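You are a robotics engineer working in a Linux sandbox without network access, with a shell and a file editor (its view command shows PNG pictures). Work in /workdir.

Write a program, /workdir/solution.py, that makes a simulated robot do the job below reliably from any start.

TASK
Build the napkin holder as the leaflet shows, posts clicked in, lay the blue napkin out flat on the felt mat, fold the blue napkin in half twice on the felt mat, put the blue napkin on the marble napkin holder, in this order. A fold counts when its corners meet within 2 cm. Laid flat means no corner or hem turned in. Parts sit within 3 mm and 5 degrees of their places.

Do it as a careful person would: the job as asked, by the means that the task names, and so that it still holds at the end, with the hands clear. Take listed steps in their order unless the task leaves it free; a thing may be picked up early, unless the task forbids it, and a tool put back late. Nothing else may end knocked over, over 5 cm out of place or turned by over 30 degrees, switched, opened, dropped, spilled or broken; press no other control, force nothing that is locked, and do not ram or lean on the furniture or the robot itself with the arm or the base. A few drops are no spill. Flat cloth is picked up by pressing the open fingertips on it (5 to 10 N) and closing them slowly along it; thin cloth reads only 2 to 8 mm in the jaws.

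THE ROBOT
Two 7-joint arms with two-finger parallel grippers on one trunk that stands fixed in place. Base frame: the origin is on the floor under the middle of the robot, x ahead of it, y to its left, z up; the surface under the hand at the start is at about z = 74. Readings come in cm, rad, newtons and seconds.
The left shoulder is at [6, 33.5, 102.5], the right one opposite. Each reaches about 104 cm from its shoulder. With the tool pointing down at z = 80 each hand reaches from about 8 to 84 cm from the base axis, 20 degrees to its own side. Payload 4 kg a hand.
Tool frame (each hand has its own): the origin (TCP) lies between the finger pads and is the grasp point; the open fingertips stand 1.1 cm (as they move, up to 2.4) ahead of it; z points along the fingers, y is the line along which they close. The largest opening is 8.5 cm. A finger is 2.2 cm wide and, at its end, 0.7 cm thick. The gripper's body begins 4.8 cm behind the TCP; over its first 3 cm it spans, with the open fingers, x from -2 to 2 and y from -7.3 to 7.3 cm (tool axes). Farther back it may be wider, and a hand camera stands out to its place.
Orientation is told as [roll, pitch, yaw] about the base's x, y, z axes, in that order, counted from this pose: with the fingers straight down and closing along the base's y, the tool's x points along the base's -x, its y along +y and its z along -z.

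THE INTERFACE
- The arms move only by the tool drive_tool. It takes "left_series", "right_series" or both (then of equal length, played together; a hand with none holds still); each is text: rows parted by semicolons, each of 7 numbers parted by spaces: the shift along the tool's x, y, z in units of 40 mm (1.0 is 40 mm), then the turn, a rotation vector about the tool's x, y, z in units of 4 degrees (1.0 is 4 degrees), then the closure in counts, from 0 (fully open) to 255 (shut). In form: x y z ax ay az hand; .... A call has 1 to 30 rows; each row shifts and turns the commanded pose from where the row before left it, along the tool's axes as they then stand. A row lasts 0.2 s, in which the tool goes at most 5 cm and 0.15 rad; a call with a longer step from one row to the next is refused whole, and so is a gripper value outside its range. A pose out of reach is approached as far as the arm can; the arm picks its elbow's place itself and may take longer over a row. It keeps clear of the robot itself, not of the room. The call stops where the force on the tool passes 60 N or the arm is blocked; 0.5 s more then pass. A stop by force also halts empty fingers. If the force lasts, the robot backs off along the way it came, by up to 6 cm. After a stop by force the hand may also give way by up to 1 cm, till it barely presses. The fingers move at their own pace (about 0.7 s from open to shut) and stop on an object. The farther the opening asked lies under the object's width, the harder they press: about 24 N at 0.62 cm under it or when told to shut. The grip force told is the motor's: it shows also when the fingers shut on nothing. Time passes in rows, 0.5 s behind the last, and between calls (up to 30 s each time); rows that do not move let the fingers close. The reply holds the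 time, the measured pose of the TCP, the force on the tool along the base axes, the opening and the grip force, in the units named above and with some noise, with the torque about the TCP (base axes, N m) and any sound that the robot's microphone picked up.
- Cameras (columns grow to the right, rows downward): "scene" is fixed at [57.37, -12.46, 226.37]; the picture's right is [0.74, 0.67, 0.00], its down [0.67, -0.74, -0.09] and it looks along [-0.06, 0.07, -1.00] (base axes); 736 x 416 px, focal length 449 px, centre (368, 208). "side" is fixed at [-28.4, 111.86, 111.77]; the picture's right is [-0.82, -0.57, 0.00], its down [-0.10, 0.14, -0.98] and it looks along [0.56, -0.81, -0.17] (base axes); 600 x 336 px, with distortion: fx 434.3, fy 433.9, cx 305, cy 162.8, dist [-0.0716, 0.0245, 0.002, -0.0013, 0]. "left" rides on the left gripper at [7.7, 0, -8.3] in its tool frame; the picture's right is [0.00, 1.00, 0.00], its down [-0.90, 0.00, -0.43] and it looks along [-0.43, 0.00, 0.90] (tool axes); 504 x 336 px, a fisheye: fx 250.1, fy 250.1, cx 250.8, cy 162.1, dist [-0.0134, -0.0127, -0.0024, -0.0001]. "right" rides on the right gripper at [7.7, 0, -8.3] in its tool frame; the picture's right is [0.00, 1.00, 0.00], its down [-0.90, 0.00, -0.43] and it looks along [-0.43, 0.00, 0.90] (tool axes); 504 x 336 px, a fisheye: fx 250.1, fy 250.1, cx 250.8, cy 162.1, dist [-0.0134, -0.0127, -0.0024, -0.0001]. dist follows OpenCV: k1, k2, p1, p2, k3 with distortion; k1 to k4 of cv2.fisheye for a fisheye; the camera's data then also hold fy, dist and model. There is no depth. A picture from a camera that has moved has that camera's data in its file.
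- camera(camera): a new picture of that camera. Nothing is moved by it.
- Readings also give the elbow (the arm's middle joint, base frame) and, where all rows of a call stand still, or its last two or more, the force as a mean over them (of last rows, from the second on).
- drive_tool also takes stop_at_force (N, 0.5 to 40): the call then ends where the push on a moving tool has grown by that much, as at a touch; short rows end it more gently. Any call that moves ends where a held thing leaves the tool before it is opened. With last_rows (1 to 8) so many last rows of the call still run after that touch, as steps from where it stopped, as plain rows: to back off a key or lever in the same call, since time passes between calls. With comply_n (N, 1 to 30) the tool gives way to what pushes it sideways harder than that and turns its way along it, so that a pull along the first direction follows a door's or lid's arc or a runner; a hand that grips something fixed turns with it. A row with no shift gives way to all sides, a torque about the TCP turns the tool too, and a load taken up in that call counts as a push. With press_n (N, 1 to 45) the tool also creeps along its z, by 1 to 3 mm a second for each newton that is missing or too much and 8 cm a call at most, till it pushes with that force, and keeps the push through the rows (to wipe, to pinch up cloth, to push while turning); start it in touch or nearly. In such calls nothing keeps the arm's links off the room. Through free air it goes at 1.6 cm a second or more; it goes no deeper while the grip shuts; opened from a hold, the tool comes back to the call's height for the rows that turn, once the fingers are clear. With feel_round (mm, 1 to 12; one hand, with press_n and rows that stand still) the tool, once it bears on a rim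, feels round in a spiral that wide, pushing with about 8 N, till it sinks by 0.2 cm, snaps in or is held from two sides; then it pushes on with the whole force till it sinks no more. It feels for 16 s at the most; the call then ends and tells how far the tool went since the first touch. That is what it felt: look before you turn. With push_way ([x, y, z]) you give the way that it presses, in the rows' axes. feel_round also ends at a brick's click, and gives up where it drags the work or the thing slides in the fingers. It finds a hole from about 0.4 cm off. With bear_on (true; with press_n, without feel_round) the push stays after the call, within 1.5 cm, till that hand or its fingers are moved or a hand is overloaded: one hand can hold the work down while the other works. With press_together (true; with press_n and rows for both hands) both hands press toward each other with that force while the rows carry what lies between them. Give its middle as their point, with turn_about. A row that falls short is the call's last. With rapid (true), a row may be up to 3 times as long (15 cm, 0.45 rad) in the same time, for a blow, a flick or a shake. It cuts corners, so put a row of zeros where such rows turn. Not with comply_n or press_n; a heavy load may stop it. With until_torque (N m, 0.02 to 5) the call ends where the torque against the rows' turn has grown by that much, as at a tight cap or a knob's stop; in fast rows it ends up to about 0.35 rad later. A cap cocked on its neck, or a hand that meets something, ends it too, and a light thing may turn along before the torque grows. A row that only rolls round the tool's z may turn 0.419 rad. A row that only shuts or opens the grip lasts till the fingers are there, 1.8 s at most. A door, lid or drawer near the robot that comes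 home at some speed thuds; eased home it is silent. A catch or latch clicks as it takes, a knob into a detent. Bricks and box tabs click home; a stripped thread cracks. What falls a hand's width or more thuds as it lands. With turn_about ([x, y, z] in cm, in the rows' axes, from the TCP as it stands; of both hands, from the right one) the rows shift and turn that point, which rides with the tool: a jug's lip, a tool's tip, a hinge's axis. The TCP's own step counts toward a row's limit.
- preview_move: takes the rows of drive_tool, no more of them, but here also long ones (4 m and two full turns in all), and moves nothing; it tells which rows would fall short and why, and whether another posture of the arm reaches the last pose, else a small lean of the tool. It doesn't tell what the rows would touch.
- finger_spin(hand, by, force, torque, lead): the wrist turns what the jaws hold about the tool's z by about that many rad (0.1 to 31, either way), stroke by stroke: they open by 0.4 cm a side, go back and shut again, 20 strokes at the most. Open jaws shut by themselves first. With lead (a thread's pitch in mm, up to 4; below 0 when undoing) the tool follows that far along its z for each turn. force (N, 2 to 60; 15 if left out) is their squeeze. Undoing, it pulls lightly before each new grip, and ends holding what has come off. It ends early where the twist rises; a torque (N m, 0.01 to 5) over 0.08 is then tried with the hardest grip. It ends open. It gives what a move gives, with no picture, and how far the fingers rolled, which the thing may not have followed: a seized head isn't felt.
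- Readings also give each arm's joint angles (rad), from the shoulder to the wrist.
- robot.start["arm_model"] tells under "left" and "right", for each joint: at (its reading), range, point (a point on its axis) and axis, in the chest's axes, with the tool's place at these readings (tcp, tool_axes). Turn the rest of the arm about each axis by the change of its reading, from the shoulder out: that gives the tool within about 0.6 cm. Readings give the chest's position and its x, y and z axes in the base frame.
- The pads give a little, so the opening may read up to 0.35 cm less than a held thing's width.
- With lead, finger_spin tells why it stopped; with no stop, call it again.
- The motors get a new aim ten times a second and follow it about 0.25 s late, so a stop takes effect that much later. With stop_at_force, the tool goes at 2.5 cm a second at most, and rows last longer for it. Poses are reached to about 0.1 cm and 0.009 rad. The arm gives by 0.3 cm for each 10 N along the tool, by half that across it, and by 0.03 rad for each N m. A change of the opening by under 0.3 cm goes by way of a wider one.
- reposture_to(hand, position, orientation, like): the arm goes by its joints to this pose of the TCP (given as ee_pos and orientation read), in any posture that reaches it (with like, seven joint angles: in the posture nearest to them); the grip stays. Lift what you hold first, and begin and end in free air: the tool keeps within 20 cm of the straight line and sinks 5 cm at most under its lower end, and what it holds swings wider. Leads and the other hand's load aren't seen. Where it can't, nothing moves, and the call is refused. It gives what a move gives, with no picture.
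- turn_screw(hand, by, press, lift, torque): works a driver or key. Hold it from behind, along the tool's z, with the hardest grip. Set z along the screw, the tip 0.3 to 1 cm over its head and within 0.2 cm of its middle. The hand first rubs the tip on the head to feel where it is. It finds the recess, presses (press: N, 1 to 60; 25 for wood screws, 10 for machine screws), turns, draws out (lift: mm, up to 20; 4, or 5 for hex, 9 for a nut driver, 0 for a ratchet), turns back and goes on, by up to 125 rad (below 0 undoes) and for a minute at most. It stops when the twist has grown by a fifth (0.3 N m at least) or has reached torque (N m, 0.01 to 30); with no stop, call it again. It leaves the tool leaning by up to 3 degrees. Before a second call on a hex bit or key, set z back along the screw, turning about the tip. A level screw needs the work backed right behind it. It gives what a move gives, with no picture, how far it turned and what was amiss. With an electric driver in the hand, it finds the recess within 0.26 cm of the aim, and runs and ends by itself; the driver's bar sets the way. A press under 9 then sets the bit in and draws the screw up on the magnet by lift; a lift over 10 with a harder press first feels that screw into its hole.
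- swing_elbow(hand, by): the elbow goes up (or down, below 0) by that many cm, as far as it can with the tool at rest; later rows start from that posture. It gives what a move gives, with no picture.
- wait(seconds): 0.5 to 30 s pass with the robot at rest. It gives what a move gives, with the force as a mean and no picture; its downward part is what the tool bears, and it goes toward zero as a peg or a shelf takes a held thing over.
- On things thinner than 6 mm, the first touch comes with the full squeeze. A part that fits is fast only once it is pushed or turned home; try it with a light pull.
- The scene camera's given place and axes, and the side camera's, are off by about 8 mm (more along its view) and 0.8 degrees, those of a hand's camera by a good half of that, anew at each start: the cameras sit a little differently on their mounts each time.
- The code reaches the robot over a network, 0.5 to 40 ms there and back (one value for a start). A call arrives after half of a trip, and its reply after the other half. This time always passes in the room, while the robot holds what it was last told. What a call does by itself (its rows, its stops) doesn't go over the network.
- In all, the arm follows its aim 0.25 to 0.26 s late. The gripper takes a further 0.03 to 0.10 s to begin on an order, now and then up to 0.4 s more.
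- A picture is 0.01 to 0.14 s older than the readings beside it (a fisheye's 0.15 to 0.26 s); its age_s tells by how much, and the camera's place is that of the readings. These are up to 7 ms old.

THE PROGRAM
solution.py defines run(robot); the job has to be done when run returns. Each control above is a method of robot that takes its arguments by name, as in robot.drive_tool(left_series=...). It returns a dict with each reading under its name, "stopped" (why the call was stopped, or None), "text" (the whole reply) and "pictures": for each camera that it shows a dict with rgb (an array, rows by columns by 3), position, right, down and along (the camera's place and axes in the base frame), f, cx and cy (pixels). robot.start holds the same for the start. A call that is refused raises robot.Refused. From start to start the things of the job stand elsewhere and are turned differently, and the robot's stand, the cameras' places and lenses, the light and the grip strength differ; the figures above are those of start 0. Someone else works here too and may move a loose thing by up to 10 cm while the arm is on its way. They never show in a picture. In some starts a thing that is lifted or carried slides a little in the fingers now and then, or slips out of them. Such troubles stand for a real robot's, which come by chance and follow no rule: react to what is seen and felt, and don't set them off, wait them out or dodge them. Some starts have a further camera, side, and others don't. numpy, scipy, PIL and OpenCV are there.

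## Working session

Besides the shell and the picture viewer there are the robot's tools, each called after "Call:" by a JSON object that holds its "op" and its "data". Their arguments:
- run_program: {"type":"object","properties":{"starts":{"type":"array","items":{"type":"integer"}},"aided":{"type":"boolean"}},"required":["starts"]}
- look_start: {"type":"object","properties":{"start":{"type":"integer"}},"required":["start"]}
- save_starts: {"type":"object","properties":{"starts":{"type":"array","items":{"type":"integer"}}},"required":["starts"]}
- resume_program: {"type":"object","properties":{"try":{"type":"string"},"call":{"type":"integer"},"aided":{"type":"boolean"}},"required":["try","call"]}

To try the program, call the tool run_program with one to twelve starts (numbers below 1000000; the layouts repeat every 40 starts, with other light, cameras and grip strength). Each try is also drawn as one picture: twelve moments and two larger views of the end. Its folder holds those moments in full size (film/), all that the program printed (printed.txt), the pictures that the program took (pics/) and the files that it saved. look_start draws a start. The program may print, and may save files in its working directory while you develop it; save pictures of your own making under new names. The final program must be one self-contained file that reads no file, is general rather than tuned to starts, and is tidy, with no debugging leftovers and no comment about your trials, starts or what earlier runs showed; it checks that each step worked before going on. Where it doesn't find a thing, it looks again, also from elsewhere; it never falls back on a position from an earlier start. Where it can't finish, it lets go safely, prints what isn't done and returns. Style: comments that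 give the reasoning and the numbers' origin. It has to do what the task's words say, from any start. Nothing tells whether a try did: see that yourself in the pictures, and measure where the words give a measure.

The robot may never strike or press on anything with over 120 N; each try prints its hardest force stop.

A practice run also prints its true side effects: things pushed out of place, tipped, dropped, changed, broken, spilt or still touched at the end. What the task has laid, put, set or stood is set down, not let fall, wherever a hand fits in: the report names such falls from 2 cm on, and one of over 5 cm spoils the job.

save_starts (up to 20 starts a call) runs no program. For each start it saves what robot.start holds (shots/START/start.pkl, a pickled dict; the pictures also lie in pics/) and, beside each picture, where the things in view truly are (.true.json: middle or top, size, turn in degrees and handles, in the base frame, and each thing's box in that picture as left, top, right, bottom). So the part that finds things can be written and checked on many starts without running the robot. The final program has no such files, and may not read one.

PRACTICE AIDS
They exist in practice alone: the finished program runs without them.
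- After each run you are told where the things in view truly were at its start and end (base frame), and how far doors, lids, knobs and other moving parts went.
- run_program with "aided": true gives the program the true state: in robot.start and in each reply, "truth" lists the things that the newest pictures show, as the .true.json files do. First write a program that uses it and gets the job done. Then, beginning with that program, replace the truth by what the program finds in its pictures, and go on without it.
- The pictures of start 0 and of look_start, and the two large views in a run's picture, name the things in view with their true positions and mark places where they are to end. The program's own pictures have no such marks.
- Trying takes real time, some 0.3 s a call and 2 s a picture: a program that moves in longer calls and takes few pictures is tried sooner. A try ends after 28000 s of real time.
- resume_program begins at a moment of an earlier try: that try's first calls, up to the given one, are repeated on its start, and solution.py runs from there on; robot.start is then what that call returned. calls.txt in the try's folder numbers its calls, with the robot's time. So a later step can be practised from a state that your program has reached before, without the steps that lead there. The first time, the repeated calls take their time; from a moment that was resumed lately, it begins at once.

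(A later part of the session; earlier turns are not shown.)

```bash
cd /workdir && cat src/40_work.py src/50_holder.py
```

```text
# ---------------------------------------------------------------------------------------------
# Looking
# ---------------------------------------------------------------------------------------------

SIDE = {"left": 1, "right": -1}
PARKED = {"left": np.array([38.0, 44.0, 106.0]), "right": np.array([30.0, -34.0, 104.0])}
SWIVEL = {"left": 0.0, "right": 0.25}  # the third joint with the elbow up; the right one keeps off the wall
SIGHT = unit([-0.27, 0.0, 0.96])  # in the tool's axes: the middle of what the fingers leave free


class Bench:
    """The arms and their cameras, and what is known of the table."""

    def __init__(self, robot):
        self.robot, self.arms = robot, Arms(robot)
        self.mount = {hand: np.zeros(6) for hand in HANDS}
        self.balance = {hand: np.ones(3) for hand in HANDS}
        self.mat = self.holder = None

    def look(self, hand):
        """A picture with the arm at rest; it is up to 0.26 s old and the arm as much behind its aim."""
        self.arms.wait(0.5)
        note('LOOK', sys._getframe(1).f_code.co_name.replace('look_at', sys._getframe(2).f_code.co_name), self.robot.n + 1)  # DEV
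        picture = self.robot.camera(camera=hand)["pictures"][hand]
        return View(picture, self.arms.pose(hand), self.arms.opening(hand), self.mount[hand], self.balance[hand])

    def trouble(self, hand, position, axes):
        """The arm's strain, plus how far its wrist would come into the strip before the wall."""
        wrist = position - HAND_LENGTH * axes[:, 2]
        limit = self.mat.middle[1] - 46 if self.mat else -40
        return strain(hand, position, axes) + 3 * max(0, limit - wrist[1])

    def look_at(self, hand, point, z, side, lean=0.0, grip=None):
        """Look at a point with the TCP at the height z, leaning more where the arm's range asks for it."""
        poses = []
        for away, extra in itertools.product((0, 15, 30), (0, 10, -10, 20, -20, 30)):
            axes = tilt(tool(side, lean + extra * DEG), way(outward(hand, point)), away * DEG)
            camera, sight = axes @ CAMERA_IN_TOOL, axes @ SIGHT
            poses.append((at(point - camera - sight * (point[2] - z - camera[2]) / sight[2], z), axes))
        self.arms.go(hand, *min(poses, key=lambda pose: self.trouble(hand, *pose)), grip)
        return self.look(hand)

    def above(self, hand, z):
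        """The place over the hand at a height, drawn toward the shoulder where the arm is too short for it."""
        position, axes = self.arms.aim[hand]
        short = max(0.0, arm_shape(hand, at(position, z), axes)[0] - 71)
        return at(position[:2] - way(outward(hand, position)) * short * 1.2, z)

    def rise(self, hand, z):
        if self.arms.aim[hand][0][2] < z - 0.1:
            self.arms.go(hand, self.above(hand, z), speed=15)

    def park(self, hand):
        """Take a hand out of the way. Moves near the shoulder let the elbow wander, so it is set up again."""
        self.rise(hand, 92)
        self.arms.straighten(hand, SWIVEL[hand], 0.5)
        self.arms.go(hand, PARKED[hand], tool(0), 0)

    def get_ready(self):
        """Bring both arms into the elbow-up posture that the moves are planned for."""
        arms = self.arms
        homes = {"left": np.array([45.0, 24.0, 106.0]), "right": np.array([45.0, -14.0, 106.0])}
        arms.move({hand: (home, turn(UP * (outward(hand, home) - outward(hand, arms.position(hand))))
                          @ arms.pose(hand)[1], 0) for hand, home in homes.items()})
        arms.move({hand: (home, tool(0, 20 * DEG)) for hand, home in homes.items()})
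        for hand in HANDS:
            arms.straighten(hand, SWIVEL[hand])
        self.park("left")

    def survey(self):
        """Find the mat, true the right camera on it, and find the mat again and the marble base."""
        for x, y, z in ((54, -5, 114), (60, -15, 112), (48, 5, 112), (54, -5, 100)):
            view = self.look_at("right", at((x, y), MAT_Z), z, 0, 10 * DEG)
            self.mat = find_mat(view.rebalanced(felt_balance([view], (x, y))))
            if self.mat:
                break
        else:
            raise Failed("the felt mat was not found")
        self.true_camera("right")
        view = self.look_at("right", at(self.mat.place(3, 0), MAT_Z), 117, self.mat.yaw, 20 * DEG)
        self.mat = find_mat(view) or self.mat
        note('MAT', self.mat.middle, self.mat.yaw / DEG, truth('felt mat', 'top'))  # DEV
        self.find_base()

    def true_camera(self, hand):
        for shift in ((0, 0), (-5, 4), (-5, -4)):
            middle = at(self.mat.place(*shift), MAT_Z)
            views = [self.look_at(hand, middle, z, -SIDE[hand] * side * DEG, lean * DEG)
                     for side, z, lean in ((-60, 96, 0), (0, 86, 20), (70, 86, 0), (140, 92, 10))]
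            self.balance[hand] = felt_balance(views, middle)
            self.mount[hand], misfit = calibrate([view.rebalanced(self.balance[hand]) for view in views], middle)
            note('CAL', hand, self.mount[hand][:3], self.mount[hand][3:] / DEG, misfit * 100)  # DEV
            self.robot.keep[hand] = (self.mount[hand], self.balance[hand])  # DEV
            if misfit < 0.04:
                return

    def find_base(self):
        """Look for the marble base where it was last seen, then beside the mat."""
        places = [self.holder.middle] if self.holder else []
        places += [self.mat.place(0, -33), self.mat.place(-8, -40), self.mat.place(6, -25), self.mat.place(0, 0)]
        self.rise("right", 92)
        for place in places:
            holder = find_holder(self.look_at("right", at(place, MARBLE_Z), 104, 0, 10 * DEG))
            if holder:
                self.holder = holder
                note('HOLDER', holder.middle, holder.yaw / DEG, truth('marble napkin holder', 'top'))  # DEV
                return
        raise Failed("the marble base was not found")

    def floor(self, xy):
        """The height of what a thing at this place lies on."""
        if np.all(np.abs(self.holder.local(xy)) < MARBLE_HALF):
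            return MARBLE_Z
        return MAT_Z if np.all(np.abs(self.mat.local(xy)) < MAT_HALF) else TABLE_Z


# ---------------------------------------------------------------------------------------------
# Building the holder, with the right hand
# ---------------------------------------------------------------------------------------------

# Each socket (ahead, left) with the side for the camera there. In this order, and with the posts
# taken from the left, the camera never passes over a seated post; the wall and the leaflet stay clear.
SOCKETS = (((-1, -1), 60 * DEG), ((-1, 1), 60 * DEG), ((1, 1), 125 * DEG), ((1, -1), 125 * DEG))
POST_LEAN = -15 * DEG  # lets the camera see the post's foot past the fingertips
RAIL_GRIP_OFF = 3.2  # so far from its middle, the far eye is in the camera's view
HAND = "right"


class Builder:
    def __init__(self, bench):
        self.bench, self.arms = bench, bench.arms
        self.seated, self.stray = [], False

    def build(self):
        for corner, side in SOCKETS:
            for _ in range(5):
                if self.set_post(np.array(corner), side):
                    break
            else:
                raise Failed("a post is not clicked in")
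        for side in (-1, 1):
            for _ in range(5):
                if self.set_rail(side):
                    break
            else:
                raise Failed("a rail is not on its posts")

    def holds(self, least):
        return least < self.arms.opening(HAND) < least + 1.1

    def touch_down(self, position, axes, floor):
        """Sink with open fingers till they touch, and back off a little; False if they land too high."""
        arms = self.arms
        ahead = -2.45 * axes[2, 2] + 1.1 * abs(axes[2, 0])  # from the TCP down to the fingers' lowest corner
        arms.settle(HAND, at(position, floor + ahead + 2.0), axes)
        arms.shift(HAND, -UP * 2.6, speed=2.5, stop_at_force=3)
        height = arms.position(HAND)[2] - ahead - floor
        arms.shift(HAND, UP * 0.12)
        return height < 0.5

    def release(self, rise_to=90):
        self.arms.go(HAND, grip=grip_for(3.0), rest=1)
        self.bench.rise(HAND, rise_to)

    def set_down(self, position, axes):
        """Lower what the hand holds at a pose till it bears, and let go."""
        self.arms.go(HAND, position, axes, speed=12)
        self.arms.shift(HAND, -UP * 6, speed=2.5, stop_at_force=2.5)
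        self.release()

    # Posts

    def two_views(self, point, z):
        bench = self.bench
        bench.rise(HAND, 90)
        return [bench.look_at(HAND, point + at(bench.holder.left * y, 0), z, bench.holder.yaw, 10 * DEG, 0)
                for y in (6, -1)]

    def take_from_block(self):
        """Take the leftmost post out of the block."""
        holder = self.bench.holder
        for ahead, left, z in ((19, 0, 95), (17, 8, 102)):
            block = at(holder.place(ahead, left), 81)
            posts = [xy for xy in find_standing_posts(self.two_views(block, z), block[:2], 22, POST_IN_BLOCK_Z)
                     if np.abs(holder.local(xy)).max() > MARBLE_HALF + 1]
            note('POSTS', np.array(posts), truth('brass post'))  # DEV
            for xy in sorted(posts, key=lambda xy: -holder.local(xy)[1]):
                held = self.take_standing(xy, POST_IN_BLOCK_Z, 125 * DEG)
                if held:
                    return held
        self.stray = True
        return None

    def take_standing(self, xy, z, side):
        """Lift a post that stands with its middle at the height z. Returns how it lies in the hand."""
        bench, arms = self.bench, self.arms
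        axes = tool(bench.holder.yaw + side, POST_LEAN)
        arms.go(HAND, at(xy, 90), axes, grip_for(3.0))
        arms.go(HAND, at(xy, z + 7.2))
        close = find_standing_posts([bench.look(HAND)], xy, 2.0, z)
        note('CLOSE', np.array(close), truth('brass post', near=xy))  # DEV
        if close:
            arms.settle(HAND, at(close[0], z + 6.7), axes)
            if arms.shift(HAND, -UP * 6.25, speed=8):
                middle = axes.T @ (at(close[0], z) - arms.position(HAND))
                arms.go(HAND, grip=255, rest=1)
                if self.holds(0.9) and arms.go(HAND, at(close[0], 81.8), speed=2.5, stop_at_force=12):
                    return middle * (1, 0, 1), axes.T @ UP
        self.release()
        return None

    def take_stray(self, side):
        """Search the table for a post that has slipped out of the hand, and take it up."""
        bench, holder = self.bench, self.bench.holder
        for ahead, left in ((0, 0), (-9, -4), (14, 0), (-4, 22), (10, 28)):
            place = holder.place(ahead, left)
            views = self.two_views(at(place, MARBLE_Z), 100)
            lying = [(score, post, z) for z in (MARBLE_Z, TABLE_Z, MAT_Z)
                     for score, post in find_lying_posts(views, place, 24, z) if bench.floor(post.middle) == z]
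            note('LYING', [(round(s, 2), p.middle.round(1).tolist(), round(p.yaw / DEG), z) for s, p, z in lying], truth('brass post'))  # DEV
            if lying:
                return self.take_lying(*max(lying, key=lambda found: found[0])[1:])
            for z in (MARBLE_Z, TABLE_Z):
                for xy in find_standing_posts(views, place, 24, z + POST_HALF):
                    known = any(norm(holder.local(xy) - np.array(corner) * SOCKET_OFF) < 2 for corner in self.seated)
                    if bench.floor(xy) == z and not known and (z == MARBLE_Z or holder.local(xy)[0] < MARBLE_HALF):
                        return self.take_standing(xy, z + POST_HALF, side), POST_LEAN
        self.stray = False
        return None, 0.0

    def take_lying(self, post, floor):
        """Lay a post on the marble with its head to the left, and take it again with the hand leaning by
        45 degrees. Half a turn of the wrist then stands it upright."""
        bench, arms, holder = self.bench, self.arms, self.bench.holder
        for lean in (0.0, 45 * DEG):
            sides = [post.yaw + math.pi] if lean else [post.yaw, post.yaw + math.pi]
            side = min(sides, key=lambda side: strain(HAND, at(post.middle, 78), tool(side)) + abs(wrap(side - 1)))
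            view = bench.look_at(HAND, at(post.middle, floor), 87, side, lean * 0.7, grip_for(3.0))
            close = find_lying_posts([view], post.middle, 3.0, floor)
            note('CLOSE', [(round(s, 2), p.middle.round(2).tolist(), round(p.yaw / DEG)) for s, p in close], truth('brass post', near=post.middle), truth('brass post', 'yaw'))  # DEV
            if not close:
                return None, 0.0
            post = max(close, key=lambda found: found[0])[1]
            if lean and abs(wrap(post.yaw + math.pi - side)) > 1:
                return None, 0.0
            axes = tool(side + wrap(post.yaw - side, math.pi), lean)
            landed = self.touch_down(at(post.place(1.0 if lean else 0, 0), 0) - 2.4 * axes[:, 2], axes, floor)
            held = axes.T @ (at(post.middle, floor + 0.7) - arms.position(HAND)) * (1, 0, 1), axes.T @ at(post.ahead, 0)
            if landed:
                arms.go(HAND, grip=255, rest=1)
            if not (landed and self.holds(0.9)):
                self.release()
                return None, 0.0
            bench.rise(HAND, 82 if floor == MARBLE_Z else 87)
            if not lean:
                axes = turn(UP * wrap(holder.yaw + math.pi / 2 - post.yaw)) @ axes
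                post, floor = Frame(holder.middle, holder.yaw + math.pi / 2), MARBLE_Z
                arms.go(HAND, at(post.middle, arms.aim[HAND][0][2]), speed=12)
                self.set_down(at(post.middle, 80), axes)
        arms.go(HAND, at(holder.middle, 86), speed=10)
        arms.go(HAND, axes=tool(holder.yaw + math.pi / 2, -45 * DEG))
        return held, -45 * DEG

    def set_post(self, corner, side):
        """Fetch a post and click it into the socket at this corner."""
        bench, arms = self.bench, self.arms
        held, lean = self.take_stray(side) if self.stray else (self.take_from_block(), POST_LEAN)
        if held is None:
            return False
        self.stray = True  # until it is in its socket
        if lean != POST_LEAN:
            side = math.pi / 2
        ahead, left = bench.holder.local(arms.position(HAND))
        if ahead > MARBLE_HALF:  # pass between the far sockets
            arms.go(HAND, at(bench.holder.place(SOCKET_OFF, np.clip(left, -5, 5)), 81.8), speed=15)
        for height in (1.6, 4.0, 4.0):
            holder = bench.holder
            axes = tool(holder.yaw + side, lean)
            # The look is taken over the marble, beside the socket, where a post that slips falls least far.
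            foot = held[0] - held[1] * POST_HALF
            beside = holder.place(*corner * (SOCKET_OFF - np.array([3.4, 0.8])))
            arms.go(HAND, at(beside, SOCKET_Z + height) - axes @ foot, axes, speed=15)
            view = bench.look(HAND)
            if not self.holds(0.9):
                self.release()
                return False
            held = find_in_hand(view, post_shape, *held, np.arange(-4.4, 1.3, 0.4)) or held
            note('HELD', arms.position(HAND) + arms.pose(HAND)[1] @ held[0], arms.pose(HAND)[1] @ held[1], truth('brass post', near=arms.position(HAND)))  # DEV
            socket = find_socket(view, holder.place(*corner * SOCKET_OFF), 2.0)
            note('SOCKET', socket, holder.place(*corner * SOCKET_OFF))  # DEV
            if socket is None:
                if height > 2:
                    bench.find_base()
                continue
            axes = turn(np.cross(axes @ held[1], UP)) @ axes
            clicked = self.insert(socket, axes, held[0] - held[1] * POST_HALF)
            note('INSERT', clicked, truth('brass post', near=socket))  # DEV
            if clicked:
                self.release()
                self.seated.append(corner)
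                self.stray = False
                return True
            arms.shift(HAND, UP * 2.8, speed=5)
        self.set_down(at(bench.holder.middle, MARBLE_Z + 2.5) - axes @ (held[0] - held[1] * POST_HALF), axes)
        return False

    def insert(self, socket, axes, foot):
        """Push the held post's foot into the socket. True if it then withstands a light pull."""
        arms = self.arms
        down = [float(v) for v in axes.T @ -UP]

        def depth():
            return SOCKET_Z - (arms.position(HAND) + axes @ foot)[2]

        arms.go(HAND, at(socket, SOCKET_Z + 1.6) - axes @ foot, axes, speed=10)
        arms.settle(HAND, at(socket, SOCKET_Z + 0.8) - axes @ foot, axes)
        arms.shift(HAND, -UP * 2.6, speed=2, stop_at_force=6)
        snapped = arms.heard("snap")
        note('depth', depth(), snapped)  # DEV
        if not snapped and depth() < 0.55:  # the pin is 1.05 cm long: it stands on the rim
            arms.go(HAND, rest=2, press_n=12, feel_round=4, push_way=down)
            snapped = arms.heard("snap")
            note('felt', depth(), snapped)  # DEV
        if not snapped and self.holds(0.9):
            arms.shift(HAND, -UP * 1.2, speed=1.5, stop_at_force=15)
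            note('pushed', depth(), arms.heard("snap"))  # DEV
        arms.go(HAND, arms.position(HAND) + UP * 0.05)
        return self.holds(0.9) and not arms.shift(HAND, UP * 0.7, speed=0.7, stop_at_force=3) and self.holds(0.9)

    # Rails

    def seated_post(self, corner):
        """Where the head of the post at this corner stands, seen from close by."""
        bench = self.bench
        for z in (90, 94):
            xy = bench.holder.place(*np.array(corner) * SOCKET_OFF)
            found = find_standing_posts([bench.look_at(HAND, at(xy, 82), z, bench.holder.yaw)], xy, 2.0, POST_SEATED_Z)
            note('HEAD', np.array(found), truth('brass post', near=xy))  # DEV
            if found:
                return found[0]
            bench.find_base()
        raise Failed("a post is missing from its socket")

    def take_rail(self):
        """Pick up a loose rail. Returns how it lies in the hand, and the hand's lean."""
        bench, arms = self.bench, self.arms
        rails = []
        for frame, ahead, left in ((bench.mat, 0, -3), (bench.holder, 0, 5), (bench.mat, 8, 8), (bench.mat, -8, -10)):
            place = frame.place(ahead, left)
            view = bench.look_at(HAND, at(place, MAT_Z), 108, frame.yaw, 10 * DEG, 0)
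            rails = [rail for rail in find_rails(view, place, 32, bench.floor(place) + 0.5)
                     if not self.is_seated(view, rail)]
            if rails:
                break
        note('RAILS', np.array([r.middle for r in rails]), truth('brass rail'))  # DEV
        for rail in sorted(rails, key=lambda rail: norm(rail.middle - bench.holder.middle)):
            floor = bench.floor(rail.middle)
            side, lean = min(((wrap(rail.yaw, math.pi) + half, lean * DEG) for lean in (0, 10, 20, 30)
                              for half in (0, math.pi)),
                             key=lambda o: strain(HAND, at(rail.middle + way(o[0]) * RAIL_GRIP_OFF, 78), tool(*o)))
            arms.go(HAND, at(rail.middle + way(side) * (RAIL_GRIP_OFF - 14 * math.sin(lean)), 89), tool(side, lean),
                    grip_for(3.0))
            close = find_rails(bench.look(HAND), rail.middle, 3.0, floor + 0.5)
            note('CLOSE', np.array([r.middle for r in close]), truth('brass rail', near=rail.middle))  # DEV
            if not close:
                continue
            side += wrap(close[0].yaw - side, math.pi)
            axes = tool(side, lean)
            if self.touch_down(at(close[0].middle + way(side) * RAIL_GRIP_OFF, 0) - 2 * axes[:, 2], axes, floor):
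                middle = axes.T @ (at(close[0].middle, floor + 0.5) - arms.position(HAND))
                arms.go(HAND, grip=255, rest=1)
                if self.holds(0.5):
                    return (middle * (1, 0, 1), axes.T @ at(way(side), 0)), lean
            self.release()
            break
        return None, 0.0

    def is_seated(self, view, rail):
        """Whether what looks like a lying rail is one on the posts, seen against the table."""
        raised = view.on_plane(view.project(at(rail.middle, MAT_Z + 0.5)), RAIL_SEATED_Z)
        ahead, left = self.bench.holder.local(raised)
        return abs(ahead) < 5 and abs(abs(left) - SOCKET_OFF) < 1.2 and abs(wrap(rail.yaw - self.bench.holder.yaw, math.pi)) < 0.1

    def set_rail(self, side):
        """Fetch a rail and lay its eyes over the pins of the two posts on this side."""
        bench, arms = self.bench, self.arms
        near, far = self.seated_post((-1, side)), self.seated_post((1, side))
        held, lean = self.take_rail()
        if held is None:
            return False
        along = unit(far - near)
        axes = tool(heading(along), lean)
        beside = (near + far) / 2 - left_of(along) * side * 3.5
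        arms.go(HAND, at(arms.aim[HAND][0], 85) - UP * (axes @ held[0])[2], speed=12)
        for nudge in ((0, 0), (0.25, 0), (-0.25, 0)):
            arms.go(HAND, at(beside, 85) - axes @ held[0], axes, speed=15)
            view = bench.look(HAND)
            held = self.holds(0.5) and find_in_hand(view, rail_shape, *held, np.arange(-2.4, 2.5, 0.4))
            note('HELD', held and (arms.position(HAND) + arms.pose(HAND)[1] @ held[0]), held and held[1], truth('brass rail', near=arms.position(HAND)))  # DEV
            if not held:
                break
            again = find_standing_posts([view], far, 2.0, POST_SEATED_Z)
            note('FAR', np.array(again), far)  # DEV
            middle = (near + far) / 2 + along * nudge[0]
            arms.go(HAND, at(middle, 85) - axes @ held[0], axes, speed=10)
            arms.settle(HAND, at(middle, RAIL_SEATED_Z + 2.1) - axes @ held[0], axes)
            arms.shift(HAND, -UP * 2.8, speed=2, stop_at_force=8)
            height = (arms.position(HAND) + axes @ held[0])[2] - RAIL_SEATED_Z
            note('ON', height, truth('brass rail', near=middle))  # DEV
            if height < 0.35 and self.holds(0.5):
                self.release(92)
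                return True
            arms.shift(HAND, UP * 2.5, speed=5)
        if self.holds(0.5):
            arms.go(HAND, at(bench.mat.middle, 87), speed=15)
            self.set_down(at(bench.mat.middle, 80), axes)
        self.release()
        return False
```

```bash
cd /workdir && cat src/60_spread.py
```

```text
# ---------------------------------------------------------------------------------------------
# Handling the napkin
# ---------------------------------------------------------------------------------------------

PINCH = 3.6  # opening from which flat cloth buckles up into a ridge that the jaws can hold
INSET = 3.4  # so far from the tip of a square corner, both open fingertips stand well on cloth
# The knuckles, the finger links and the camera's housing, in the tool's axes.
HAND_HULL = np.array([(x, y * side, z) for side in (-1, 1)
                      for x, y, z in ((-2, 7.3, -4.8), (2, 7.3, -4.8), (0, 4.5, -1), (10.5, 2.5, -7))])
Pinch = namedtuple("Pinch", "cost xy axes side")


class Cloth:
    """What the hands can do with cloth."""

    def __init__(self, bench):
        self.bench, self.arms, self.mat = bench, bench.arms, bench.mat
        self.side = {}  # for each hand that holds cloth: its camera's side, counted from the way the cloth runs
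        self.inset = {}  # and how far from the corner it took hold

    def holds(self, hand):
        """Thin cloth reads 0.8 to 8 mm, empty jaws under 0.3 mm."""
        return hand in self.side and 0.045 < self.arms.opening(hand) < 1.3

    def overview(self, hand, xy, z=112):
        """The napkin's outline, looked for from elsewhere too if it isn't seen at the given place."""
        bench, mat = self.bench, self.mat
        bench.rise(hand, 88)
        self.arms.straighten(hand, SWIVEL[hand], 0.6)
        for place in (xy, mat.place(2, 25 if hand == "left" else -5), mat.place(8, 5)):
            view = bench.look_at(hand, at(place, MAT_Z), z, mat.yaw, 20 * DEG, 0)
            outline = find_napkin([view], mat.place(2, 3), (32, 54), MAT_Z + 0.2)
            if outline and outline.share > 0.08:
                note('OUTLINE', outline.share, mat.local(outline.box.middle), outline.size, outline.box.yaw / DEG, outline.dent, [round(c.angle / DEG) for c in outline.corners], napkin())  # DEV
                return outline
        raise Failed("the napkin was not found")

    def cramped(self, position, axes):
        """How deep the hand would reach into the space of the holder's rails and posts."""
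        points = position + HAND_HULL @ axes.T
        depth = np.c_[SOCKET_OFF + 1.6 - np.abs(self.bench.holder.local(points)), RAIL_SEATED_Z + 2 - points[:, 2]]
        return max(0.0, depth.min(1).max())

    def pinch_pose(self, hand, corner, goal, inset=INSET):
        """Where and how to pinch a corner: across its middle line, with both fingertips on cloth.

        `goal` is the place that the corner is to go to, and the heading of the cloth from it there.
        Where the arm's range or the holder forbid that pose, the hand turns from it and reaches in deeper.
        """
        turning = wrap(goal[1] - heading(corner.inward)) - outward(hand, goal[0]) + outward(hand, corner.xy)
        options = []
        for half in (0, math.pi):
            for off in np.array([0, 25, -25, 50, -50, 90]) * DEG:
                side = heading(corner.inward) + half + off
                xy = corner.xy + corner.inward * (inset + 0.7 * abs(math.sin(off)))
                pose = tips(at(xy, MAT_Z), level(hand, at(xy, MAT_Z), side))
                wound = wrap(side - outward(hand, xy))
                cost = (self.bench.trouble(hand, *pose) + 5 * self.cramped(*pose) + abs(off) + 0.1 * half
                        + 4 * max(0, max(abs(wound), abs(wound + turning)) - 135 * DEG))
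                options.append(Pinch(cost, xy, pose[1], half + off))
        return min(options, key=lambda option: option.cost)

    def close_look(self, hand, corner, goal):
        """The same corner seen from close by, or None if the napkin is no longer there."""
        floor = self.bench.floor(corner.xy)
        side = heading(self.pinch_pose(hand, corner, goal).axes[:, 0])
        self.bench.rise(hand, 86)
        view = self.bench.look_at(hand, at(corner.xy + corner.inward, floor), 88, side, 10 * DEG, 0)
        outline = find_napkin([view], corner.xy, 10, floor + 0.25)
        if outline is None:
            return None
        near = [other for other in outline.corners if norm(other.xy - corner.xy) < 2.5]
        if near:
            return min(near, key=lambda other: norm(other.xy - corner.xy))
        return corner if outline.covers(corner.xy + corner.inward * INSET)[0] else None

    def hover(self, spots, grip, height):
        """Bring the fingertips over {hand: (xy, axes)}, straight down for the last part."""
        floors = {hand: self.bench.floor(xy) for hand, (xy, _) in spots.items()}
        for hand in spots:
            self.bench.rise(hand, floors[hand] + 6)
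        for above, speed in ((6.0, 20), (height, 10)):
            self.arms.move({hand: tips(at(xy, floors[hand] + above), axes, grip)
                            for hand, (xy, axes) in spots.items()}, speed=speed)

    def pinch(self, spots, force=8, drift=np.zeros(3)):
        """Press the open fingertips on the cloth at {hand: (xy, axes)} and close them slowly.

        The hand moves by `drift` as they close, so that one finger can stay where it is.
        """
        arms = self.arms
        self.hover(spots, grip_for(PINCH), 1.6)
        for hand in spots:
            arms.shift(hand, -UP * 2.8, speed=3, stop_at_force=3)
        steps = np.r_[0, 0, np.linspace(0, 1, 9), 1]  # smaller steps would go by way of wider openings
        arms.play({hand: [(arms.aim[hand][0] + drift * k, arms.aim[hand][1], grip_for(PINCH * (1 - k))) for k in steps]
                   for hand in spots}, press_n=force)
        arms.move({hand: (arms.position(hand) + UP * 0.3, None) for hand in spots}, rest=2)
        note('PINCHED', {hand[0]: arms.opening(hand) for hand in spots})  # DEV

    def take_corners(self, corners, goals):
        """Pinch {hand: corner}, again and deeper where the jaws stay empty. True if all hold cloth."""
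        for deeper in (0.0, 0.7, 1.3):
            spots = {}
            for hand in [hand for hand in corners if not self.holds(hand)]:
                corner = self.close_look(hand, corners[hand], goals[hand])
                note('CORNER', hand, corner and (corner.xy.round(1).tolist(), round(heading(corner.inward) / DEG), round(corner.angle / DEG)), corner and corner_off(corner.xy))  # DEV
                if corner is None:
                    return False
                _, xy, axes, self.side[hand] = self.pinch_pose(hand, corner, goals[hand], INSET + deeper)
                spots[hand], self.inset[hand] = (xy, axes), norm(xy - corner.xy)
                self.arms.go(hand, *tips(at(xy, 84), axes, grip_for(PINCH)))
            self.pinch(spots)
            if all(map(self.holds, corners)):
                return True
        return False

    def fingertips(self, hand):
        position, axes = self.arms.pose(hand)
        return position + 2.45 * axes[:, 2]

    def runs(self, hand):
        """The heading in which the cloth runs from the hand that holds it."""
        axes = self.arms.aim[hand][1]
        upright = turn(unit(np.cross(axes[:, 2], -UP)) * math.acos(np.clip(-axes[2, 2], -1, 1))) @ axes
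        return heading(upright[:, 0]) - self.side[hand]

    def span(self):
        return norm((self.fingertips("left") - self.fingertips("right"))[:2])

    def follow(self, goals, speed, rest=0):
        """Move through goals with cloth in the hands; False if it is lost."""
        return self.arms.move(goals, speed=speed, rest=rest) and all(map(self.holds, goals[0]))

    def carry(self, ways, speed=15, rest=0):
        """The same for [{hand: (place of the fingertips, heading of the cloth from them)}]."""
        return self.follow([{hand: tips(position, easy(hand, position, runs + self.side[hand]))
                             for hand, (position, runs) in goal.items()} for goal in ways], speed, rest)

    def let_go(self):
        """Put down what the hands hold, open them and lift them off."""
        arms, mat = self.arms, self.mat
        hanging = [hand for hand in HANDS if self.holds(hand) and self.fingertips(hand)[2] > MAT_Z + 3]
        if len(hanging) == 1:
            hand, other = hanging[0], HANDS[hanging[0] == "left"]
            self.release([other])
            self.bench.park(other)
            now, runs = self.fingertips(hand), self.runs(hand)
            high = max(now[2], 95) if mat.local(now)[0] > -15 and mat.local(now)[1] > -15 else 126  # clear of edge and rails
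            self.carry([{hand: (position, runs)} for position in
                        (at(now, high), at(mat.place(0, 0), high), at(mat.place(0, 8), MAT_Z + 3))])
        elif hanging:
            middle = (self.fingertips("left") + self.fingertips("right")) / 2
            back = mat.place(*np.clip(mat.local(middle), (-5, 0), (5, 20))) - middle[:2]
            arms.move([{hand: (arms.aim[hand][0] + at(back, down), None) for hand in HANDS}
                       for down in (0, MAT_Z + 3 - middle[2])], speed=12)
        self.release(HANDS)

    def release(self, hands):
        """Open the hands that are shut and lift them off."""
        arms = self.arms
        hands = [hand for hand in hands if self.side.pop(hand, None) is not None]
        if hands:
            arms.move({hand: (None, None, grip_for(PINCH)) for hand in hands}, rest=1)
            self.lift_off(hands)

    def lift_off(self, hands):
        self.arms.move({hand: (self.bench.above(hand, self.arms.aim[hand][0][2] + 7), None) for hand in hands}, speed=12)


# ---------------------------------------------------------------------------------------------
# Laying the napkin out
# ---------------------------------------------------------------------------------------------

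class Track(Frame):
    """A way along which both hands draw the napkin down, from `first` to `last`.

    `handed` is 1 if the left hand goes on its left side, else -1.
    """

    def __init__(self, middle, yaw, first, last, handed):
        super().__init__(middle, yaw)
        self.first, self.last, self.handed = first, last, handed

    def hold(self, hand, ahead=0.0, span=EDGE, runs=135 * DEG):
        """Where a hand is on this way, and the heading of the cloth from it."""
        side = SIDE[hand] * self.handed
        return self.place(ahead, side * span / 2), self.yaw - side * runs


class Spreader(Cloth):
    """Hanging cloth sorts itself: its lowest tip is a true corner, and that trails when the cloth is
    drawn down over the table. So any grip gives one corner, the two grips together give its neighbour,
    and two neighbours open the whole napkin."""

    def __init__(self, bench):
        super().__init__(bench)
        mat = self.mat
        # Away from the robot, the napkin ends in the middle of the mat, after a few cm of drag. Toward
        # the robot there is no room for that, so the near hem is turned and drawn to the left instead.
        self.forward = Track(mat.middle, mat.yaw, -21, 15.4, 1)
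        self.leftward = Track(mat.middle, mat.yaw + math.pi / 2, -13, 27, -1)
        self.backward = Track(mat.place(0, 13), mat.yaw + math.pi, -20, 13, -1)

    def spread(self):
        """Work on the napkin till it lies flat on the mat; returns its outline."""
        bench, mat = self.bench, self.mat
        bench.park("right")
        outline, held_at, smoothed, stuck = self.overview("left", mat.place(0, 15)), [], 0, 0
        for _ in range(ROUNDS):
            if self.is_flat(outline):
                return outline
            hem = None
            try:
                if smoothed < 2 and self.nearly_flat(outline):
                    smoothed += 1
                    self.smooth(outline)
                else:
                    hem, smoothed = self.best_hem(outline, held_at) if stuck < 2 else None, 0
                    done = self.lay_by_hem(*hem) if hem else self.unravel(outline)
                    note('DONE', done, self.bench.robot.n)  # DEV
                    held_at = [self.fingertips(hand)[:2] for hand in HANDS] if done else []
            except bench.robot.Refused:
                held_at = []
            self.let_go()
            bench.park("right")
            outline = self.overview("left", mat.place(-2, 3))
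            stuck = stuck + 1 if hem and outline.share < 0.7 else 0
        raise Failed("the napkin does not lie flat")

    def is_flat(self, outline):
        """A corner turned in is blunt and shortens a diagonal; a hem turned in dents a side or takes from the area."""
        diagonal = min(norm(outline.end(1, side) - outline.end(-1, -side)) for side in (-1, 1))
        on_mat = np.all(np.abs(self.mat.local(outline.rim)) < MAT_HALF - 0.5)
        note('FLAT?', outline.share, diagonal, outline.dent, on_mat)  # DEV
        sharp = sum(75 * DEG < corner.angle < 103 * DEG for corner in outline.corners) == 4
        return on_mat and sharp and outline.share > 0.96 and diagonal > EDGE * math.sqrt(2) - 1.6 and outline.dent < 0.8

    def nearly_flat(self, outline):
        """Whether each corner lies open and within a short slide of its place."""
        for signs in itertools.product((-1, 1), repeat=2):
            end = outline.end(*signs)
            if norm(self.mat.local(end) - np.array(signs) * EDGE / 2) > 5.5 or not any(
                    norm(corner.xy - end) < 1.5 and 55 * DEG < corner.angle < 112 * DEG for corner in outline.corners):
                return False
        return outline.share > 0.84

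    def smooth(self, outline):
        """Slide the corners out to those of a true square with shut fingertips, which draws out the slack."""
        arms, mat = self.arms, self.mat
        off = mat.local(outline.box.middle)
        middle = np.clip(off, -1.0, 1.0)
        first = -1 if off[0] > 0 else 1  # pull the napkin toward the mat's middle rather than push it
        for ahead in (first, -first):
            if ahead != first:
                self.bench.park("right")
                outline = self.overview("left", mat.place(-2, 0))
            spots, slides = {}, {}
            for hand in HANDS:
                signs = np.array([ahead, SIDE[hand]])
                end = outline.end(*signs)
                xy = end + unit(outline.cells[np.linalg.norm(outline.cells - end, axis=1) < 5].mean(0) - end) * 2.8
                slides[hand] = at(mat.place(*(middle + signs * EDGE / 2)) - end, 0)
                spots[hand] = (xy, easy(hand, at(xy + slides[hand][:2] / 2, MAT_Z), mat.yaw + 60 * DEG))
            self.bench.rise("right", 92)
            arms.move({hand: tips(at(xy, 88), axes, 255) for hand, (xy, axes) in spots.items()})
            self.hover(spots, 255, 1.5)
            for hand in HANDS:
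                arms.shift(hand, -UP * 2.5, speed=3, stop_at_force=2)
            arms.move({hand: (arms.aim[hand][0] + slides[hand], None) for hand in HANDS}, speed=4, press_n=3)
            self.lift_off(HANDS)

    def best_hem(self, outline, held_at):
        """Two corners that look like the ends of one hem, by hand, and the track to lay them down on.

        Those last held are the least likely to lie open. The same face stays up on either track, so
        that the pinched corners don't roll over.
        """
        options = []
        for a, b in itertools.permutations(filter(self.can_pinch, outline.corners), 2):
            moving = left_of(unit(b.xy - a.xy))  # from the cloth across the hem; seen this way, a lies on the left
            if 27 < norm(b.xy - a.xy) < 39.5 and np.mean((outline.cells - a.xy) @ moving > 2) < 0.06:
                track = self.forward if abs(wrap(heading(moving) - self.mat.yaw)) < 112 * DEG else self.leftward
                corners = dict(zip(HANDS, (a, b)[::track.handed]))
                cost = abs(norm(b.xy - a.xy) - EDGE + 1) / 4
                for hand, corner in corners.items():
                    cost += (abs(corner.angle - 90 * DEG) / (20 * DEG) + 0.6 * any(norm(corner.xy - xy) < 7 for xy in held_at)
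                             + 0.5 * self.pinch_pose(hand, corner, track.hold(hand)).cost)
                options.append((cost, corners, track))
        return min(options, key=lambda option: option[0])[1:] if options and outline.share > 0.46 else None

    def can_pinch(self, corner):
        """Whether both fingers find a level table under this corner: a finger jams on the mat's edge."""
        spot = corner.xy + corner.inward * INSET
        ahead, left = self.mat.local(spot)
        floors = {self.bench.floor(spot + left_of(corner.inward) * k * 2.3 + corner.inward * j)
                  for k in (-1, 1) for j in (-1, 1)}
        return len(floors) == 1 and -19.5 < ahead < 24 and -20 < left < 48.5

    def unravel(self, outline):
        """From any heap to a napkin laid down by two neighbouring corners."""
        mat, bench = self.mat, self.bench
        ends = [corner for corner in outline.corners if self.can_pinch(corner) and corner.angle < 115 * DEG]
        corner = max(ends, key=lambda corner: norm(corner.xy - outline.middle), default=None)
        corner = corner or Corner(outline.middle, -mat.left, math.pi)
        for tries_left in (2, 1, 0):
            if not (self.take_corners({"left": corner}, {"left": (mat.place(0, 15), mat.yaw - math.pi / 2)})
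                    and self.lay_by_one()):
                return False
            outline = self.overview("right", mat.place(-5, 8), 108)
            held = self.fingertips("left")[:2]
            corner = outline.tip(unit(outline.middle - held))
            span = norm(corner.xy - held) - INSET
            note('SINGLE', span, corner.angle / DEG, corner_off(corner.xy), corner_off(held))  # DEV
            if self.can_pinch(corner) and (span > 34 and 60 * DEG < corner.angle < 110 * DEG or not tries_left):
                break
            self.release(["left"])
            bench.park("right")
        else:
            return False
        if not self.take_corners({"right": corner}, {"right": self.forward.hold("right")}):
            return False
        # The farthest that a corner of a square can hang below a chord that starts at its neighbour.
        if not self.draw_down(self.backward, self.span() - 1, min(EDGE ** 2 / (self.span() + 3), EDGE - 2), 90 * DEG):
            return False
        self.release(["left"])
        corner = self.overview("left", mat.place(0, 18), 108).tip(mat.ahead)
        # Two layers may lie there; set well inside the hems, the fingers take the upper one alone.
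        return (self.take_corners({"left": corner}, {"left": self.forward.hold("left")})
                and self.lay_out(self.forward))

    def lay_by_one(self):
        """Let the napkin hang from the left hand and draw it out to the left, with 14 cm of drag."""
        mat, runs = self.mat, self.mat.yaw - math.pi / 2
        ahead = max(-6.0, 50 - mat.middle[0])
        up = [at(self.fingertips("left"), 98), at(mat.place(ahead, 12), 124), at(mat.place(ahead, -15), 127)]
        down = [at(mat.place(ahead, left), MAT_Z + height) for left, height in ((-2, 47), (14, 35), (45, 3.5), (49, 1.5))]
        return (self.carry([{"left": (position, runs)} for position in up], speed=20, rest=3)
                and self.carry([{"left": (position, runs)} for position in down]))

    def draw_down(self, track, span, hang, runs):
        """Lift the napkin between both hands till it hangs free, and lay it down along a track."""
        def both(frame, ahead, height, span):
            holds = {hand: frame.hold(hand, ahead, span, runs) for hand in HANDS}
            return {hand: (at(xy, MAT_Z + height), cloth) for hand, (xy, cloth) in holds.items()}

        now = {hand: self.fingertips(hand)[:2] for hand in HANDS}
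        middle = (now["left"] + now["right"]) / 2
        turned = wrap(heading((now["left"] - now["right"]) * track.handed) - math.pi / 2 - track.yaw)
        slack = min(self.span(), span) - 2
        lift = {hand: (at(now[hand] + unit(middle - now[hand]), MAT_Z + 10), self.runs(hand)) for hand in HANDS}
        # It swings round over the middle of the mat, away from the leaflet and the rails.
        over = self.mat.place(*np.clip(self.mat.local(middle), (-6, 4), (2, 20)))
        up = [both(Track(place, track.yaw + turned * k, 0, 0, track.handed), 0, hang * height, slack)
              for place, k, height in (((middle + over) / 2, 0.8, 0.6), (over, 0.4, 0.9), (over, 0.0, 1.05))]
        up.append(both(track, track.first, hang + 2.5, span))
        travel = min(hang, track.last - track.first - 1)
        down = [both(track, track.first + travel * k, hang * (1 - k) + 0.7, span) for k in (0, 0.25, 0.5, 0.75, 1)]
        return (all(map(self.holds, HANDS)) and self.carry([lift] + up, rest=3)
                and self.carry(down + [both(track, track.last, 0.7, span)], speed=12))

    def lay_by_hem(self, corners, track):
        self.bench.rise("left", 90)
        return self.take_corners(corners, {hand: track.hold(hand) for hand in HANDS}) and self.lay_out(track)

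    def lay_out(self, track):
        """The pinches gather some cloth, and a hem pulled tighter than this slips out of them."""
        span = min(self.span() + 1.5, EDGE - sum(self.inset.values()) / math.sqrt(2) - 0.2)
        note('LAY', round(track.yaw / DEG), self.span(), span)  # DEV
        return self.draw_down(track, span, EDGE - 3, 135 * DEG)
```

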